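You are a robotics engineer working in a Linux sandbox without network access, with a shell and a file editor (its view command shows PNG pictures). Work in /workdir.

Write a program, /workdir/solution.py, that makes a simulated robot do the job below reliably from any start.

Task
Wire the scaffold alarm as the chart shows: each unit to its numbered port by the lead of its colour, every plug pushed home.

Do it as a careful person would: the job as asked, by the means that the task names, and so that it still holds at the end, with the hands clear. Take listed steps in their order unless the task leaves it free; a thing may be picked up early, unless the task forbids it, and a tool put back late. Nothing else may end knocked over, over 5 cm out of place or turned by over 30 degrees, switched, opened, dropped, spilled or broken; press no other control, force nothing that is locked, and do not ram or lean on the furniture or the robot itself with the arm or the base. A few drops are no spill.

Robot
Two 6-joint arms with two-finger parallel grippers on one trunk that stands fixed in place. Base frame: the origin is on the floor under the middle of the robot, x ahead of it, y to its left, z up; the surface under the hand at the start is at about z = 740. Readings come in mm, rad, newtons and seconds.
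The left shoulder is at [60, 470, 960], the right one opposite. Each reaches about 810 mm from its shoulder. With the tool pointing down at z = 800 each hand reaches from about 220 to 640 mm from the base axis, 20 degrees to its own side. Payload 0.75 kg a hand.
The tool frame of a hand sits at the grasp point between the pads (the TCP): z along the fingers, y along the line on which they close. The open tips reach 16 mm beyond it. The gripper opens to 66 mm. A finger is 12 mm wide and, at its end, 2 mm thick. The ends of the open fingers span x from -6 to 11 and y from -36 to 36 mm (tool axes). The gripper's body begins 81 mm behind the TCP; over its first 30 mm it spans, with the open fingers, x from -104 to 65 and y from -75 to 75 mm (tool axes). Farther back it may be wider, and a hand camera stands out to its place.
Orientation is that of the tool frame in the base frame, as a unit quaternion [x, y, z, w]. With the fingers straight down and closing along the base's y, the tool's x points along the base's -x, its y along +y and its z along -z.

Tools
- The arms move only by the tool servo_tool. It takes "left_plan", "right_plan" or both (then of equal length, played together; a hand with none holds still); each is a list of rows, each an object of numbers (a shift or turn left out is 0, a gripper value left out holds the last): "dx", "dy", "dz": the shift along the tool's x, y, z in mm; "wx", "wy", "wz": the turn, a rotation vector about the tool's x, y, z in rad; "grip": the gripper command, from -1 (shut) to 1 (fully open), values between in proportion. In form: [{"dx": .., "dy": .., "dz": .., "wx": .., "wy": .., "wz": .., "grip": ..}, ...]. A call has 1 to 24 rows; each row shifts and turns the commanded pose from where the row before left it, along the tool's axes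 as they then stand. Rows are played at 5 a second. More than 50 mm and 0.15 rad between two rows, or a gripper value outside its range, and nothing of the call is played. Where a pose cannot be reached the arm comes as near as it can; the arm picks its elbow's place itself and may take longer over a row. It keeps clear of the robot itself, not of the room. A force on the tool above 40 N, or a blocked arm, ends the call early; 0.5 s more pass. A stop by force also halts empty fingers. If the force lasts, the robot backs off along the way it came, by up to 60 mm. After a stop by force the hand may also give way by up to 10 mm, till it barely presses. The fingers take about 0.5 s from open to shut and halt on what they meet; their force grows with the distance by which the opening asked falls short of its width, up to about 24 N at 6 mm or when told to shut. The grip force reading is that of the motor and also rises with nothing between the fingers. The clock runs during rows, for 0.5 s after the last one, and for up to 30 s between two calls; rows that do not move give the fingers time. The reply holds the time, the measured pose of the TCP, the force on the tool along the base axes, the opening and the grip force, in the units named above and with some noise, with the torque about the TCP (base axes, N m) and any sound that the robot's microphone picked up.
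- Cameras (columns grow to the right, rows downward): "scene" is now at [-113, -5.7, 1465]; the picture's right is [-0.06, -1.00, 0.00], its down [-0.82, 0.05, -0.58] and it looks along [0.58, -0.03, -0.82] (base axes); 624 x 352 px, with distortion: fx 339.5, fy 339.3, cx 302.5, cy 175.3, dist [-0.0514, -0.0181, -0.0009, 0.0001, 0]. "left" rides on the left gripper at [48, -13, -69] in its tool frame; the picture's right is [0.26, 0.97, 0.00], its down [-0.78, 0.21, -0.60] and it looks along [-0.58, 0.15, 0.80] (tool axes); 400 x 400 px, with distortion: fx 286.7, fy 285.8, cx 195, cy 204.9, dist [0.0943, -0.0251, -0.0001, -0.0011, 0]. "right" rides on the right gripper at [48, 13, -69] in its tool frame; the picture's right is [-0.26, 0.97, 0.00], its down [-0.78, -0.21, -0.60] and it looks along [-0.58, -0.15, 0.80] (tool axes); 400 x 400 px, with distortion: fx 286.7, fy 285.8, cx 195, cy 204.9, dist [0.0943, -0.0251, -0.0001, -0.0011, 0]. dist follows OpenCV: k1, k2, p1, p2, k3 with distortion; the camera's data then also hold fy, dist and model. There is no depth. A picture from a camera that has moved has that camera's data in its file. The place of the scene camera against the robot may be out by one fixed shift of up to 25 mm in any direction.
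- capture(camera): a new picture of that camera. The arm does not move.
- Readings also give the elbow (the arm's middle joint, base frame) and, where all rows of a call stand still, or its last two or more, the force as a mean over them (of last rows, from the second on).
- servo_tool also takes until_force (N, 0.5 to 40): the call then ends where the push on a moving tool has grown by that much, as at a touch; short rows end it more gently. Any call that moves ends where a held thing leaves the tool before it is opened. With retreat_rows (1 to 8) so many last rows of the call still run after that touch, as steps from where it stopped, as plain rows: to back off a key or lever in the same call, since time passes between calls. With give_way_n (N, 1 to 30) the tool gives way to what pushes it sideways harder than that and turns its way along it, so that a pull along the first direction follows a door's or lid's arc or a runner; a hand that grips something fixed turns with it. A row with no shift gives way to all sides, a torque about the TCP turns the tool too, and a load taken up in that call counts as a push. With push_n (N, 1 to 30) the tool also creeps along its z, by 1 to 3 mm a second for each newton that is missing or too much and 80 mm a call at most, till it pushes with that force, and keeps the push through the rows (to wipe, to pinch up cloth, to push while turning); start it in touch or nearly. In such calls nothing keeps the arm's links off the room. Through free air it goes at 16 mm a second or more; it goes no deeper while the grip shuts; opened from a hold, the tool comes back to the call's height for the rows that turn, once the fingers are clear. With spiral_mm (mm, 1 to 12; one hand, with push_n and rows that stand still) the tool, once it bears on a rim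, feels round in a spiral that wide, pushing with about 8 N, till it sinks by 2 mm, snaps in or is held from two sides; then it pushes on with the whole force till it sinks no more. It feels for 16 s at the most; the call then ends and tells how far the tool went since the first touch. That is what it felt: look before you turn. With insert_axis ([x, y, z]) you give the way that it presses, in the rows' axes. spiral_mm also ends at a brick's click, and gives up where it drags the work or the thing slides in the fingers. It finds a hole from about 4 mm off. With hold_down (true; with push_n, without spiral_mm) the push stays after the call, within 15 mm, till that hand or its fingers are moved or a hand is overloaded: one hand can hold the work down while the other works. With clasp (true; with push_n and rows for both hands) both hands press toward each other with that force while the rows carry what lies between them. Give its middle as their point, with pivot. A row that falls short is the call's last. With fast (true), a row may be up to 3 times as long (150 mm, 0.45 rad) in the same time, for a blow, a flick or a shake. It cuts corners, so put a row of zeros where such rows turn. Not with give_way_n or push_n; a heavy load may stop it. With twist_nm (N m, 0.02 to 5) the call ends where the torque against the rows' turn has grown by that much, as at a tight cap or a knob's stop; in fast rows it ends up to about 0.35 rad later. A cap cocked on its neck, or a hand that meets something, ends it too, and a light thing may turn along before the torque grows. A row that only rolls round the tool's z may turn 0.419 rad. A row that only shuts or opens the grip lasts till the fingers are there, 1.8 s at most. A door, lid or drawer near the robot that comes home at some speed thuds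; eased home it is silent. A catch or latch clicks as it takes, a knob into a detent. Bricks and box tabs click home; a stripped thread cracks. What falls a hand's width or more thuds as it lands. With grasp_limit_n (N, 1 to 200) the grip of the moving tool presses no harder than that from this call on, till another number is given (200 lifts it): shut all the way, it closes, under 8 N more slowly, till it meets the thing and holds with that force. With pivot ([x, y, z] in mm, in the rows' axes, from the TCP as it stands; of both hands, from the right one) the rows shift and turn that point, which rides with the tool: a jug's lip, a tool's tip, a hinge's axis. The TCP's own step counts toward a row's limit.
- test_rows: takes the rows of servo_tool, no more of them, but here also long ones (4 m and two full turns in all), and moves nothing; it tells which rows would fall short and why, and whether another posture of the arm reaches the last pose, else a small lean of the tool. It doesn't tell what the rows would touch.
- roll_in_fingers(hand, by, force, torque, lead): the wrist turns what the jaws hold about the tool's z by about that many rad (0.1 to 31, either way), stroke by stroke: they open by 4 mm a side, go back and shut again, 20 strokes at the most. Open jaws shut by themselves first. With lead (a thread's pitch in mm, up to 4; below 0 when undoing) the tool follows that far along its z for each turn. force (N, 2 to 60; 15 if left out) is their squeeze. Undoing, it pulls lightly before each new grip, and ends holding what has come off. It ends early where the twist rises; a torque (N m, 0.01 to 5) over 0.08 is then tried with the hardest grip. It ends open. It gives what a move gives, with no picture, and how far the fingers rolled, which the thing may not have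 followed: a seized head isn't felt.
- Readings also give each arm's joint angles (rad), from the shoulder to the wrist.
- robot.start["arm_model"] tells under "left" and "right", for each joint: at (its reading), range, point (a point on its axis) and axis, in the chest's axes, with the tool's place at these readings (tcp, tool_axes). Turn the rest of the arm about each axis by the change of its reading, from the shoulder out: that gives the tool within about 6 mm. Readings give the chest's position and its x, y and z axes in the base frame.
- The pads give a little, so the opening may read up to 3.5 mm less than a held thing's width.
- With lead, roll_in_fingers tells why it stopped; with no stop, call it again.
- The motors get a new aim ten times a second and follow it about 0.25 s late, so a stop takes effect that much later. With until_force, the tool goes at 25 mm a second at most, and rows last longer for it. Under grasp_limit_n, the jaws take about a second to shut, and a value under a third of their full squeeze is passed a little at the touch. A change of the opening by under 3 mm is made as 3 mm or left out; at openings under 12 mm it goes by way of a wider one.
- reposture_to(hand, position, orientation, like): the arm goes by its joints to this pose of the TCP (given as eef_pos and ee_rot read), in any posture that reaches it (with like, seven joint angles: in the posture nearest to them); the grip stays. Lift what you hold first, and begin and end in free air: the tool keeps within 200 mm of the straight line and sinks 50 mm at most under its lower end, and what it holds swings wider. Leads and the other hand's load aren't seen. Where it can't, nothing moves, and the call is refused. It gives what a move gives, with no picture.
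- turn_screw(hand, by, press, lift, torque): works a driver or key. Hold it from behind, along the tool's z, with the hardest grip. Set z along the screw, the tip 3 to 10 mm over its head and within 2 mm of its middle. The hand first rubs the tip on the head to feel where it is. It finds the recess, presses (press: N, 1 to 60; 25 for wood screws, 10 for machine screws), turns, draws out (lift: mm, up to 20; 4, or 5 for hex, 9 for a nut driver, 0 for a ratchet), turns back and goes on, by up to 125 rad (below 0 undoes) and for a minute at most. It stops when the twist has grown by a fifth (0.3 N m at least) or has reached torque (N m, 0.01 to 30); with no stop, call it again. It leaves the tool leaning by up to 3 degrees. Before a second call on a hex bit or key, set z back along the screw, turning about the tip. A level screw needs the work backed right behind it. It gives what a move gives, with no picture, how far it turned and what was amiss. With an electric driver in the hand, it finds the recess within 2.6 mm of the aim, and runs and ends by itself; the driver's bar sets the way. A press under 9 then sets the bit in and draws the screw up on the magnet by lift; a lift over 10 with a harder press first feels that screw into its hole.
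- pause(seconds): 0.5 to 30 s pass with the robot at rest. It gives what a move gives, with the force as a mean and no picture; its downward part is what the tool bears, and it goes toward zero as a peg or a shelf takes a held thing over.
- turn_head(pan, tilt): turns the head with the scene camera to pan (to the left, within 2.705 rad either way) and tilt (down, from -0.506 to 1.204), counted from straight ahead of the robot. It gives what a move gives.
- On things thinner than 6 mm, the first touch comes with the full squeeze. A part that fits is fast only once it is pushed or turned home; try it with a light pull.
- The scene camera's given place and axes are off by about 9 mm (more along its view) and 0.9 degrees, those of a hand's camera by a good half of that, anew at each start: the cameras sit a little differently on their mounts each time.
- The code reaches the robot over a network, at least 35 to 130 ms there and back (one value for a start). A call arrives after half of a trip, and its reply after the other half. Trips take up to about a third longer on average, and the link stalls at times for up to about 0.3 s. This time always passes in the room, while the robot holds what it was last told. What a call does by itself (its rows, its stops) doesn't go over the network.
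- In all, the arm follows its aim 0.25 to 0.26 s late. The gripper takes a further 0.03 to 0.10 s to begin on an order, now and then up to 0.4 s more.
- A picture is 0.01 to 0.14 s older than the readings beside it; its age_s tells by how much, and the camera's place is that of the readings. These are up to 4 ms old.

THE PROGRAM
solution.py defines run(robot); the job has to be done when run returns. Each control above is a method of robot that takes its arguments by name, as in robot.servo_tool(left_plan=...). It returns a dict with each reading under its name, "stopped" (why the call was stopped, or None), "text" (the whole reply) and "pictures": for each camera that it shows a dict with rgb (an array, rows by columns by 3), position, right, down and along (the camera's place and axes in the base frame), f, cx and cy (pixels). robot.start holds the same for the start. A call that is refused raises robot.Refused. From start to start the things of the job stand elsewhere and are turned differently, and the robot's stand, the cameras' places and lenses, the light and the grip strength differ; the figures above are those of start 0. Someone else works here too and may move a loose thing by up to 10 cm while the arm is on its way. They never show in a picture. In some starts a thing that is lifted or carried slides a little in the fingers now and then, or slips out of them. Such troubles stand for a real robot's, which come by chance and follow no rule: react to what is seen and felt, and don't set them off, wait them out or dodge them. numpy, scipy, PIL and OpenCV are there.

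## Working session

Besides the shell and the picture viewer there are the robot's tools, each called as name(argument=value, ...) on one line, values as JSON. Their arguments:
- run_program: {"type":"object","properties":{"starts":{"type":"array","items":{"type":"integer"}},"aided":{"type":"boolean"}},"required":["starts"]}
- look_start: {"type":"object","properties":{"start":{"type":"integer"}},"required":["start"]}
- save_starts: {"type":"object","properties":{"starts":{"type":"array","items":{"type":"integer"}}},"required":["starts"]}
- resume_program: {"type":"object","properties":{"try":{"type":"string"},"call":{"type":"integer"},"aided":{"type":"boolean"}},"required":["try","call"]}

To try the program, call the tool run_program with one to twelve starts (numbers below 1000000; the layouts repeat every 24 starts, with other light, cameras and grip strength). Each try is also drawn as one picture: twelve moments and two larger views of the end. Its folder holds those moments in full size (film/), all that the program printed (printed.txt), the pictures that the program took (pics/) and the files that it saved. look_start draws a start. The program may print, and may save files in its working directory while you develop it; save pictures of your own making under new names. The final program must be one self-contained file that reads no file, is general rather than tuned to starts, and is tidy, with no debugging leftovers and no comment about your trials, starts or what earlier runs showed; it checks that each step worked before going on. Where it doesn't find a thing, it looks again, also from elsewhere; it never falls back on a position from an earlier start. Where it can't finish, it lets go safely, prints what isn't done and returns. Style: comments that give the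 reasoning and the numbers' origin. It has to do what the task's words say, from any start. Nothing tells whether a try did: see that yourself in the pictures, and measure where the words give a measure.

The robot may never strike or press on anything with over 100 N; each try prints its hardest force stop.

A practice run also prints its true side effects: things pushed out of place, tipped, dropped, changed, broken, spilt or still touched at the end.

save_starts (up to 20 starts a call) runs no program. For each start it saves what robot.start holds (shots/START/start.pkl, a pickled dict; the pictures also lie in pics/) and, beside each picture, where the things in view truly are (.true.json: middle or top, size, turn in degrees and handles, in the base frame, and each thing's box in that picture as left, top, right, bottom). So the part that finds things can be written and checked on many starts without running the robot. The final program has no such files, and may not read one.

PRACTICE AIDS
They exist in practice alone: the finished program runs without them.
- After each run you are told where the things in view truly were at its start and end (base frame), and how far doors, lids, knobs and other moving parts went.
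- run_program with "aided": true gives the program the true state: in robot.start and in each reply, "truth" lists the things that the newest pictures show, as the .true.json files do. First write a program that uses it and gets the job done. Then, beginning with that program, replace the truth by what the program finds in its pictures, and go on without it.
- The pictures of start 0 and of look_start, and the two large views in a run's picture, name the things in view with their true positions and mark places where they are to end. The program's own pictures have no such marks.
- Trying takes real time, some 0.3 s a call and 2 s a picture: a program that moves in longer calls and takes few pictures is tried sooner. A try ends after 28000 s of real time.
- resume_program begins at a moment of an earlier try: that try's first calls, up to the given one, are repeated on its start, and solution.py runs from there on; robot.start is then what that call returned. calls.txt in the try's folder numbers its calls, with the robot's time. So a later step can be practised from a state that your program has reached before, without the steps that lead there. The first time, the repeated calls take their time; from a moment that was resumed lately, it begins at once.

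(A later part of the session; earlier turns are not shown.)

```bash
cd /workdir && ls && wc -l src/*.py
```

```text
__pycache__
build.sh
dev
m1.png
m2.png
mask_left.png
mask_right.png
pics
runs
shots
solution.py
src
src_016
src_021
src_024
start0
   189 src/a_head.py
   284 src/b_arm.py
   201 src/c_row.py
   329 src/d_plugs.py
   151 src/e_bench.py
   183 src/f_plan.py
   551 src/g_job.py
  1888 total
```

```bash
cd /workdir && cat src/g_job.py
```

```text
# ---------------------------------------------------------------------------------------------
# The job

TABLE_Z = 740.0

# Poses for the left hand (the right one's are mirrored).  The first looks at the units from a safe
# height; the others see sockets from many sides, which is what tells the wrist's errors apart.
CALIBRATION_POSES = [(-170, 290, 190, 0, 0.2, 0), (-120, 350, 120, -0.6, 0.35, 0), (-95, 285, 75, 0, 0.35, 0),
                     (-120, 190, 130, 0.65, 0.35, 0), (-95, 100, 70, 0, 0.45, 0), (-100, 10, 80, 0, 0.45, -0.2),
                     (-120, 170, 115, -0.8, 0.35, 0)]
# Looking along the row from 170 mm up, a picture shows the table's whole depth and 200 mm of its length.
SWEEP_POSES = [(-140, y, 170, -np.pi / 2, 0, 0) for y in (130, 280, 430, 590)]

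# A socket's funnel catches a pin 1.7 mm off.  After a miss these offsets in y and z are tried; the
# camera tells the pin's height less well than its place to the side.  Three misses suggest that the
# plug has turned in the fingers, so the fourth try goes by the picture alone.
PECKS = [(0, 0), (0, 2), (0, -2), (0, 0), (2, 0), (-2, 0), (0, 4.2), (0, -4.2)]
# The pin's depth, the push and the rocking across it, step by step.  A pin slides in freely for 3 mm
# and snaps at 5 to 25 N.  It wedges at a slant of 5 degrees, which 2 mm at the fingers give it, so
# a plug that doesn't go is rocked, with enough force to overcome the joints' friction.
PUSHES = [(2, 0, 0), (4, 3, 0), (5, 7, 0), (6, 12, 0), (7, 18, 0), (8, 22, 7), (9, 24, 11), (9, 29, 11), (9, 29, 14), (9, 35, 11)]
PULLS = [(-8, 0), (-15, 7), (-22, 10), (-28, 10), (-34, 12)]
# The round in which it is rocked, sideways and up: mostly in the plane in which it pivots.
ROCKING = np.array([(0, 0, -1), (0, 0, -1), (0, 0.6, 0), (0, 0, 1), (0, 0, 1), (0, -0.6, 0), (0, 0, 0)])
# The cords of finished leads arch up to 80 mm over the table; a plug is carried over them.
CARRY_HEIGHT = 105.0
# A lead takes two attempts if all goes well, and is left after this many.
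MOST_ATTEMPTS = 14


class Job:
    def __init__(self, robot):
        self.robot = robot
        self.calibration = Calibration(TABLE_Z)
        self.bench = Bench(self.calibration)
        self.arms = [Arm(robot, index, self.calibration) for index in (0, 1)]
        # The arm that is over the table, and the plug that it holds, in tool axes.
        self.busy = None
        self.held = None
        self.attempts = dict.fromkeys(CHART, 0)
        self.failures = dict.fromkeys(SOCKETS, 0)

    # -- getting about

    def park(self, arm):
        """Put a hand up in front of its shoulder, out of the head camera's view of the row."""
        origin, site = self.calibration.site()
        pose = np.r_[(np.array([300, 400 * arm.side, TABLE_Z + 260]) - origin) @ site, 0, 0, 0]
        way = way_to(arm, self.bench, pose, 130, arm.opening) if arm is self.busy else [pose]
        arm.move(*(way or [shifted(arm.pose(), 100 * Z), pose]), step=45)
        self.busy = None

    def travel(self, arm, goal, height, opening=None, step=40.0):
        """Only one arm is over the table at a time."""
        if self.busy not in (None, arm):
            self.park(self.busy)
        self.busy = arm
        way = way_to(arm, self.bench, goal, height, max(arm.opening, opening or 0))
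        if way is None:
            raise Failed(f"no clear way for the {arm.name} hand")
        arm.move(*way, step=step, opening=opening)

    def visit(self, arm, pose):
        """Take the open hand to about this pose for a look; False if it can't go there."""
        pose = arm.easiest(pose, np.arange(0, 150, 20), np.arange(-0.3, 0.31, 0.1), np.arange(0, 0.5, 0.1))
        if pose is None or self.bench.clearance(pose[None], 66.0)[0] < 8:
            return False
        try:
            self.travel(arm, pose, 70, 66.0)
        except Failed as failure:
            print("Another view is needed:", failure)
            return False
        return True

    # -- looking

    def locate_row(self):
        for arm in self.arms:
            self.park(arm)
        for pan, tilt in ((0.0, 0.85), (0.3, 0.75), (-0.3, 0.75), (0.0, 1.0)):
            self.robot.turn_head(pan=pan, tilt=tilt)
            row, quality = find_row(View(self.robot.capture(camera="scene")["pictures"]["scene"]), TABLE_Z)
            print('row', row, quality)  #dbg
            if quality > 0.5:
                return self.calibration.set_row(*row)
        raise Failed("the row of units was not found")

    def calibrate(self, arm):
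        """Sight sockets from all calibration poses; if they don't fit together, begin anew a little aside."""
        for aside in (0 * X, -20 * X - 35 * Y + 10 * Z, -10 * X + 35 * Y + 20 * Z):
            values, sightings, counted = self.calibration.values.copy(), list(self.calibration.sightings), 0
            for pose in CALIBRATION_POSES:
                if self.visit(arm, arm.mirrored(shifted(pose, aside))):
                    view = arm.look()
                    if counted < 2 and align_row(view) < 0.45:
                        continue
                    sockets = find_sockets(view, SOCKETS, 12)
                    self.calibration.add(arm, arm.joints, view, sockets)
                    counted += len(sockets)
            print('calibrated', arm.name, counted, round(self.calibration.miss, 2), self.calibration.values[:4], np.concatenate(self.calibration.of(arm)) * ([1e3] * 6 + [1] * 3 + [1e3] * 3))  #dbg
            if counted >= 10 and self.calibration.miss < 0.8:
                return
            self.calibration.values, self.calibration.sightings = values, sightings
        raise Failed(f"the {arm.name} arm could not be calibrated")

    def observe(self, arm, least=CLEAR_LIKENESS):
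        view = arm.look()
        view.paint = paint_maps(view)
        self.bench.take_in(view, least)
        return view

    def survey(self, spot, yaw, least=CLEAR_LIKENESS):
        """A view along yaw with spot between the open fingers, from the nearer hand that can give one."""
        pose = np.r_[spot[:2] - 90 * frame(yaw)[:2, 0], 140, yaw, 0, 0]
        for arm in sorted(self.arms, key=lambda arm: np.linalg.norm(arm.from_shoulder(pose)) - 150 * (arm is self.busy)):
            if self.visit(arm, pose):
                return self.observe(arm, least)
        return None

    def search(self, colour):
        """Look for a lead's missing plugs: where one should be, then from other sides and farther
        off, then again for anything faintly like one, and at last everywhere."""
        spots = grid([-60, -180], np.arange(-540, 541, 180))
        for end in self.bench.seated.intersection(CHART[colour]):
            spots = spots[np.linalg.norm(spots - SOCKETS[end][:2], axis=1) < LEAD_LENGTH + 90]
        for least, count in ((CLEAR_LIKENESS, 12), (FAINT_LIKENESS, 3), (CLEAR_LIKENESS - 0.07, 3 * len(spots))):
            done = set()
            while self.bench.missing(colour) and len(done) < count:
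                trace = self.bench.trace(colour)
                views = {(*spot, yaw) for spot in (trace.place[:2], *spots) for yaw in (-np.pi / 2, 0.0, np.pi / 2)}
                view = min(views - done, key=lambda view: np.linalg.norm(view[:2] - trace.place[:2]) + 80 * abs(wrap(view[2] - trace.yaw)))
                done.add(view)
                self.survey(np.array(view[:2]), view[2], least)
                print('   search', colour, np.round(view, 1), least, [(p.place[:2].round().tolist(), round(np.degrees(p.yaw)), round(float(p.likeness), 2)) for p in self.bench.loose[colour]])  #dbg
        if self.bench.missing(colour):
            # What the fingers once missed may have been a plug after all.
            self.bench.misses = []

    def inspect(self):
        """Look at every filled socket, and reopen those that are seen to be empty or not pushed home."""
        unsure = {socket: [] for socket in self.bench.seated}
        for socket in sorted(unsure, key=lambda socket: -self.busy.side * SOCKETS[socket][1]):
            # Seen along the row, a gap at the face lies across the picture.
            inward = -np.copysign(np.pi / 2, SOCKETS[socket][1] + self.calibration.values[1])
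            for yaw, ahead in ((inward, 0), (inward, 70), (inward / 2, 0), (0.0, 0)):
                view = self.survey(SOCKETS[socket] - 55 * X - ahead * frame(yaw)[:, 0], yaw) if socket in unsure else None
                for other, (plug, gap) in socket_gaps(view, self.bench.seated).items() if view else ():
                    print('   inspect', other, round(float(plug.likeness), 2), round(-plug.place[0] - BODY_HALF[0], 1), round(gap, 1))  #dbg
                    if other in unsure:
                        unsure[other].append((plug, gap))
                        gaps = [gap for plug, gap in unsure[other] if plug.likeness > FAINT_LIKENESS]
                        # Half the limit will do from one picture.
                        if gaps and np.median(gaps) < HOME_GAP * min(len(gaps) / 2 + 0.1, 1):
                            del unsure[other]
        for socket, sights in unsure.items():
            plug, gap = max(sights, key=lambda sight: sight[0].likeness, default=(None, 0))
            # An empty socket scores under 0.2.  Where pictures leave it open, the snap is trusted.
            if plug and (plug.likeness < 0.3 or plug.likeness > FAINT_LIKENESS and gap > HOME_GAP):
                print(f"The plug in {socket} is not home.")
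                self.bench.reopen(socket, plug)

    # -- handling

    def options(self, plug, socket):
        """The ways to deal with a plug, the best first.  After failures the order is shaken up, so
        that the same thing isn't tried again."""
        options = options_for(self.arms, self.bench, plug, socket)
        shake = np.random.default_rng(self.failures[socket]).random(len(options)) * min(self.failures[socket], 3) * 0.4
        options = [option._replace(cost=option.cost + more + 0.15 * (option.arm is not self.busy)) for option, more in zip(options, shake)]
        return sorted(options, key=lambda option: option.cost)

    def approach(self, plug, socket):
        """Go over a plug and look at it from close by, till the best way to take it begins where
        the hand is.  Gives the plug as it lies now, that way, and the last view."""
        looked = view = None
        for _ in range(4):
            for option in self.options(plug, socket)[:40]:
                hover = option.arm.unwound(hover_poses(option.grasp[None])[0])
                change = hover - option.arm.pose()
                if looked is not option.arm or np.linalg.norm(change[:3]) > 25 or abs(change[3]) > 0.45:
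                    if way_to(option.arm, self.bench, hover, 65, max(option.arm.opening, WAY_OPENING)):
                        break
                elif option.arm.may_go(option.grasp):
                    return plug, option, view
                print('   may not', np.degrees(option.grasp[3:]).round())  #dbg
            else:
                self.bench.lose(plug)
                raise Failed(f"the {plug.colour} plug can't be taken where it lies")
            print('PLUG', plug.colour, socket, plug.place.round(), round(np.degrees(plug.yaw)), round(float(plug.likeness), 2), option.arm.name, 'cost', round(option.cost, 2), 'yaw, tilt, roll', np.degrees(option.grasp[3:]).round(), 'rest', option.rest)  #dbg
            self.travel(option.arm, hover, 65, WAY_OPENING)
            looked = option.arm
            # Only this view counts now.
            plug.likeness = 0.0
            view = self.observe(looked)
            near = [seen for seen in self.bench.loose[plug.colour] if seen is not plug and np.linalg.norm(seen.place - plug.place) < 60]
            if plug in self.bench.loose[plug.colour]:
                self.bench.lose(plug)
            if not near:
                self.bench.misses.append(plug)
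                raise Failed(f"the {plug.colour} plug is no longer where it was")
            plug = min(near, key=lambda seen: np.linalg.norm(seen.place - plug.place))
            print('   seen', plug.place.round(1), round(np.degrees(plug.yaw)), round(float(plug.likeness), 2), plug.axes[2].round(2))  #dbg
        raise Failed(f"the {plug.colour} plug doesn't show clearly")

    def line_up(self, arm, down, opening):
        """Bring the fingertips over a pose, till the readings agree with it."""
        arm.move(shifted(down, 30 * Z), opening=opening, step=20)
        for height in (17, 21, 17, 21, 17):
            arm.move(shifted(down, height * Z), step=8)
            off = (arm.pose() - down)[:3] @ frame(down[3])
            print('   above', height, off.round(1))  #dbg
            if height == 17 and np.all(np.abs(off[:2]) < [4, 2.5]):
                break

    def lower(self, arm, plug, down, gaps):
        """Lower the fingers round a plug through these heights over a pose, to a light touch at the
        most.  Gives the height at which the readings then put their tips."""
        free = arm.force()[2]
        for gap in gaps:
            arm.move(shifted(down, gap * Z), step=8, free=gap > 5)
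            height, load = arm.pose()[2] - down[2], arm.force()[2] - free
            print('   down', gap, ((arm.pose() - down)[:3] @ frame(down[3])).round(1), round(load))  #dbg
            if gap < 5 and height > gap + 1.5 and load > 3.5:
                break
        # Fingers that rub hard on the table jam as they close.
        if load > 8:
            arm.relax()
        # On a cord the tips stop at 4 mm, on a plug at 12.
        if height > max(7.5, 0 if plug.hangs() else plug.place[2] - 3):
            raise Failed(f"the fingers didn't get down beside the {plug.colour} plug")
        return height

    def pick(self, arm, plug, grasp, view, attempt):
        """Take a plug a little behind its middle, which keeps the fingers off the face.  Where a cord or
        a neighbour is in the way, they come down elsewhere and slide there along the table."""
        on_table, opening, heading = not plug.hangs(), grasp_opening(grasp[3] - plug.yaw), frame(plug.yaw)[:, 0]
        # After failures other places are liked best, as the picture may not show what is in the way.
        liked = (-3, -6, -27, 0)[attempt % 4]
        along, narrow = landing(arm, self.bench, view, plug, grasp, liked) if on_table else (max(liked, -6), opening)
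        print('   landing', along, narrow)  #dbg
        first, down = shifted(grasp, along * heading), shifted(grasp, np.clip(along, -6, 0) * heading)
        self.line_up(arm, first, narrow)
        height = self.lower(arm, plug, first, (8, 3, -1, -4) if on_table else (8, 3, 0))
        if np.any(first != down):
            arm.move(shifted(first, (height + 3) * Z), opening=opening + 3, step=8, free=False)
            arm.move(shifted(down, 5 * Z), step=6, free=False)
            print('   slid in', ((arm.pose() - down)[:3] @ frame(down[3])).round(1), arm.force().round()); arm.look()  #dbg
            height = self.lower(arm, plug, down, (2, -1, -4))
        arm.grip(0.0)
< truncated lines 252-274 >
... free=False)
            return
        # A cord that lies over the plug's nose would be carried along, so the nose is drawn out first.
        nose = plug.place + np.outer(np.arange(0, PIN_TIP, 3), heading) + BODY_HALF[2] * Z
        back = shifted(arm.pose(), 3 * Z - 30 * heading)
        covered = along <= 0 and sample(clutter(view, plug), view.pixels(nose)).max() > 0.5
        if covered and np.isfinite(grasp_costs(arm, self.bench, back[None])[0]):
            arm.move(back, step=10, free=False)
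            print('   drawn back', arm.opening); arm.look()  #dbg
        if arm.opening > HELD_WIDTHS[1]:
            # Held across its corners, it may roll square once it is off the table.
            arm.move(shifted(arm.pose(), 10 * Z), step=8, free=False)
            print('   lifted', arm.opening)  #dbg

    def check_held(self, arm):
        if arm.opening < HELD_WIDTHS[0]:
            raise Failed(f"the {self.held.colour} plug has slipped out")

    def pin_pose(self, socket, angles, depth, aside=(0, 0)):
        """The pose with this tilt and roll that puts the held plug's pin that deep in socket."""
        axes = hand_axes(0.0, *angles)
        return np.r_[SOCKETS[socket] + np.r_[depth, aside] - axes @ (self.held.pin() - GRIP_POINT), 0.0, angles]

    def pin_place(self, arm, socket):
        return self.held.on(*arm.tool()).pin() - SOCKETS[socket]

    def slant(self, tilt):
        """How far the held plug's nose is up when the hand has this tilt."""
        return tilt - np.arctan2(self.held.axes[2, 0], -self.held.axes[0, 0])

    def pin_angles(self, arm, socket):
        """The tilt and roll for pushing the held plug into socket: level, if the row leaves room for that."""
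        slants = np.radians([0, -2, 2, -4, 4, -7, 7, -10, 10, -14, 14])
        tilts = slants - self.slant(0.0)
        rolls, costs = insert_options(arm, self.bench, socket, tilts, self.held.place)
        costs += np.abs(slants) / 0.05
        behind, _, above = (GRIP_POINT - self.held.place) @ self.held.axes * [-1, 1, 1]
        if not (np.isfinite(costs.min()) and behind < 14 and above < 10 and arm.opening < HELD_WIDTHS[1]):
            raise Failed(f"the {self.held.colour} plug sits badly in the fingers")
        return tilts[costs.argmin()], rolls[costs.argmin()]

    def work(self, arm, pose, lag, force, rocking):
        """Push or pull the held plug along the sockets' axis, rocking it meanwhile."""
        forces = force * X + rocking * ROCKING @ frame(0.0, 0.0, pose[5]).T
        try:
            arm.press(pose, lag, self.held.place, forces if rocking else forces[:1])
        except Failed:
            # With the joints' friction in the reading, a firm push may end at the robot's 40 N.
            self.check_held(arm)
        print('   work', force, rocking, self.held.on(*arm.tool()).pin().round(1), arm.force().round(), arm.sounds, (arm.reply["stopped"] or "")[:7])  #dbg

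    def push(self, arm, socket, angles, aside, most):
        """Lead the pin to the socket and push it along its axis, up to the given force, till it snaps.
        Gives "home", "jammed", "missed", or "slid" if the hand moves across the face, which a pin in
        the hole allows by 2.5 mm at most."""
        # Coming on in even steps keeps each joint on one side of its play.
        for _ in range(3):
            for depth in (-12, -6, -2):
                arm.move(self.pin_pose(socket, angles, depth, aside), step=8, free=depth < -3)
            print('   near', aside, self.pin_place(arm, socket).round(1), 'slant', round(np.degrees(self.slant(angles[0]))))  #dbg
            if np.linalg.norm(self.pin_place(arm, socket)[1:] - aside) < 1.7:
                break
        lag = arm.joints_for(self.pin_pose(socket, angles, -2, aside)[None])[0] - arm.aim
        arm.heard("snap")
        outcome, places, leeway = "jammed", [], 3.3 + PIN_TIP * abs(self.slant(angles[0]))
        for depth, force, rocking in (step for step in PUSHES if step[1] <= most):
            self.work(arm, self.pin_pose(socket, angles, depth, aside), lag, force, rocking)
            if "snap" in arm.sounds:
                self.work(arm, self.pin_pose(socket, angles, PIN_LENGTH, aside), lag, min(force, 22), 0)
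                break
            places.append(self.pin_place(arm, socket))
            gain = places[-1] - places[0]
            # In the hole the first three steps gain 2 mm or more, on the face next to nothing.
            if len(places) == 3 and gain[0] < 1.3:
                outcome = "missed"
                break
            if np.linalg.norm(gain[1:]) > leeway:
                outcome = "slid"
                break
            if len(places) == 3:
                # With its pin in the hole, the plug pivots level between the fingers as the hand goes on.
                self.held = self.held.pivoted(GRIP_POINT, self.slant(angles[0]) * Y)
        # A plug that was creeping in may snap at the last moment.
        arm.relax()
        return "home" if arm.heard("snap") else outcome

    def pull(self, arm):
        """Draw the held plug out of its socket.  It wedges on the way out as it does on the way in."""
        pose = arm.pose()
        lag = arm.lags_at(pose).mean(0)
        for force, rocking in PULLS:
            self.work(arm, shifted(pose, -4 * X), lag, force, rocking)
            if self.held.on(*arm.tool()).pin()[0] < 1:
                break
        arm.relax()
        if self.held.on(*arm.tool()).pin()[0] > 1:
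            raise Failed(f"the {self.held.colour} plug is stuck")

    def bring(self, arm, socket):
        """Carry the held plug to a socket from above, so that it shoves no cord ahead of it."""
        self.travel(arm, self.pin_pose(socket, self.pin_angles(arm, socket), -17), CARRY_HEIGHT, step=30)

    def shed(self, arm, socket):
        """Rid the plug's front of a cord that it may have brought along: back away till the cord has
        sprung back, come again from above, and wipe down the face past the socket."""
        angles = self.pin_angles(arm, socket)
        arm.move(self.pin_pose(socket, angles, -80), step=20)
        arm.look()  #dbg
        self.bring(arm, socket)
        arm.look()  #dbg
        wipe = np.array([self.pin_pose(socket, angles, depth, (0, z)) for depth, z in ((-17, 16), (-5, 16), (-5, -9), (-24, -9), (-17, 0))])
        if self.bench.clearance(wipe, arm.opening).min() > 2:
            arm.move(*wipe, step=12, free=False)

    def insert(self, arm, socket):
        self.bring(arm, socket)
        if socket in self.bench.proud:
            self.shed(arm, socket)
        self.bench.tried.add(socket)
        self.bench.proud.discard(socket)
        outcomes = Counter()
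        while (peck := outcomes["missed"] + outcomes["slid"] + outcomes["jammed"] // 2) < len(PECKS) and outcomes["jammed"] < 3 and outcomes["slid"] < 2:
            self.check_held(arm)
            guess = self.held  #dbg
            self.held = fit_held(arm.look(0.0), self.held.on(*arm.tool()), 0.3 if peck == 3 else 1.0).within(*arm.tool())
            print('   held', arm.opening, 'pin', ((self.held.pin() - guess.pin()) @ guess.axes).round(1), 'pitch', round(np.degrees(np.arcsin(self.held.axes[:, 0] @ guess.axes[:, 2]))), round(float(self.held.likeness), 2), 'grip', ((GRIP_POINT - self.held.place) @ self.held.axes).round(1)); note(self.held, guess, socket)  #dbg
            angles = self.pin_angles(arm, socket)
            # A hard push would snap the plug in even on a cord, so that is kept for a second go.
            outcome = self.push(arm, socket, angles, PECKS[peck], np.inf if outcomes["jammed"] else 30)
            print('   ' + outcome, np.degrees(angles).round())  #dbg
            if outcome == "home":
                self.bench.seated.add(socket)
                self.held = None
                return self.release(arm, -X)
            outcomes[outcome] += 1
            if outcome != "missed":
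                self.pull(arm)
            arm.move(self.pin_pose(socket, angles, -8), self.pin_pose(socket, angles, -17), step=8, free=False)
            if outcome == "jammed" and outcomes[outcome] == 1:
                self.shed(arm, socket)
        raise Failed(f"the {self.held.colour} plug didn't go into {socket}")

    def release(self, arm, away):
        """Open, and draw the fingers out along their own plane before leaving in the given direction."""
        if self.held:
            self.bench.lose(self.held.on(*arm.tool()))
            self.held = None
        arm.grip(RELEASE_OPENING)
        pose = arm.pose()
        up = frame(pose[3], 0.0, pose[5])[:, 2]
        arm.move(shifted(pose, 20 * up + 8 * away), shifted(pose, 20 * up + 40 * away + 20 * Z), step=15)

    def put_down(self, arm, rest):
        axes = hand_axes(*rest[3:])
        lowest = min((self.held.corners() - GRIP_POINT) @ axes[2])
        rest = np.r_[rest[:2], max(rest[2], -lowest) + 1, rest[3:]]
        self.travel(arm, shifted(rest, 14 * Z), 45, step=25)
        arm.move(rest, step=8, free=False)
        print('   put down', self.held.on(*arm.tool()).place.round())  #dbg
        self.release(arm, 0 * X)

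    def let_go(self, socket):
        """After a failure: lay down what is held, open the hand and lift it clear."""
        arm = self.busy
        try:
            if self.held and arm.opening > HELD_WIDTHS[0]:
                turned = np.pi * (self.held.axes[0, 0] > 0)
                spots = resting_spots(self.arms, self.bench, self.held.on(*arm.tool()), socket)
                rest, cost = resting_pose(arm, self.bench, spots, turned, np.clip(self.held.pitch * np.cos(turned), 0, 0.6))
                pose = arm.pose()
                self.put_down(arm, rest if np.isfinite(cost) else np.r_[min(pose[0], -85), pose[1], 7, pose[3:5], 0])
        except Failed as failure:
            print("Letting go where the hand is:", failure)
        try:
            if self.held or arm and arm.pose()[2] < 45:
                self.release(arm, -X * (arm.pose()[0] > -60))
        except Failed as failure:
            print("The hand is not clear yet:", failure)

    # -- the order of work

    def next_lead(self):
        """A plug that is about to be buried goes first, then a lead's second end.  Else it is the lead
        nearest the row, so that none is dragged over another, unless its port would bar the way to
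        the next one.  What is left for later gets buried, so only many failures put a lead back."""
        def cost(colour):
            sockets, plugs = self.bench.open_sockets(colour), self.bench.loose[colour] or [self.bench.trace(colour)]
            nearness, urgent = np.mean([plug.place[0] for plug in plugs]), any(map(self.bench.threatened, plugs))
            barring = sum(hindrance(self.arms, self.bench, socket) for socket in sockets if socket in PORT_Y)
            failures = max(sum(self.failures[socket] for socket in sockets) - 4, 0)
            return 500 * len(sockets) - 700 * urgent - nearness + 150 * barring + 200 * failures

        leads = [colour for colour in CHART if self.bench.open_sockets(colour) and self.attempts[colour] < MOST_ATTEMPTS]
        return min(leads, key=cost) if leads else None

    def next_end(self, colour):
        """The easier of a lead's loose plugs, and its socket: left plug to left socket, right to right."""
        plugs = sorted(self.bench.loose[colour], key=lambda plug: plug.place[1])
        sockets = sorted(self.bench.open_sockets(colour), key=lambda socket: SOCKETS[socket][1])
        if len(plugs) == 1:
            sockets.sort(key=lambda socket: np.linalg.norm(SOCKETS[socket] - plugs[0].place))

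        ends = list(zip(plugs, sockets))
        costs = [min([option.cost for option in self.options(*end)], default=50) for end in ends]

        def cost(index):
            # A stiff cord shoves the other plug, who knows where, as its ends come together; that is
            # the worse, the harder that one is to take as it is.
            (plug, socket), (twin, _) = ends[index], ends[index - 1]
            shove = max(np.linalg.norm(twin.place - plug.place) - np.linalg.norm(twin.place - SOCKETS[socket]), 0)
            return self.failures[socket] + costs[index] + shove / 100 * (1 + min(costs[index - 1], 4)) - 3 * self.bench.threatened(plug)

        return ends[min(range(len(ends)), key=cost)]

    def connect(self, colour):
        """Bring one plug of this lead a step on: into its socket, or to where it can be taken there from."""
        socket = self.bench.open_sockets(colour)[0]
        self.attempts[colour] += 1
        try:
            self.search(colour)
            if not self.bench.open_sockets(colour):
                return
            if not self.bench.loose[colour]:
                # Three such searches are enough.
                self.attempts[colour] += MOST_ATTEMPTS // 3
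                raise Failed(f"no {colour} plug is to be seen")
            plug, socket = self.next_end(colour)
            plug, option, view = self.approach(plug, socket)
            self.pick(option.arm, plug, option.grasp, view, self.failures[socket])
            if option.rest is None:
                self.bench.tow(colour, cord_end(socket))
                self.insert(option.arm, socket)
            else:
                self.bench.tow(colour, option.rest)
                self.put_down(option.arm, option.rest)
        except Failed as failure:
            print("Trying again:", failure)
            self.failures[socket] += 1
            self.let_go(socket)

    def prepare(self):
        self.locate_row()
        for arm in self.arms if self.calibration.values[1] > 0 else self.arms[::-1]:
            self.calibrate(arm)
            for pose in SWEEP_POSES:
                if self.visit(arm, arm.mirrored(pose)):
                    self.observe(arm)
        print('swept', {c: [(p.place[:2].round().tolist(), round(np.degrees(p.yaw)), round(float(p.likeness), 2)) for p in ps] for c, ps in self.bench.loose.items()})  #dbg
        for colour in CHART:
            if not self.bench.loose[colour]:
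                self.search(colour)

    def wire(self):
        """Plug in all leads, then look them over, and mend what a tug on a cord has undone."""
        for _ in range(4):
            while colour := self.next_lead():
                self.connect(colour)
            self.inspect()
            if not self.next_lead():
                break


def run(robot):
    job = Job(robot)
    try:
        job.prepare()
        job.wire()
    except (Failed, robot.Refused) as failure:
        print("Giving up:", failure)
    try:
        if job.held:
            job.let_go(CHART[job.held.colour][0])
        if job.busy:
            job.park(job.busy)
    except (Failed, robot.Refused) as failure:
        print("The hand could not be put away:", failure)
    missing = [f"{colour} into {socket}" for colour in CHART for socket in job.bench.open_sockets(colour)]
    print("Not done: " + ", ".join(missing) if missing else "All sixteen plugs are home.")
```

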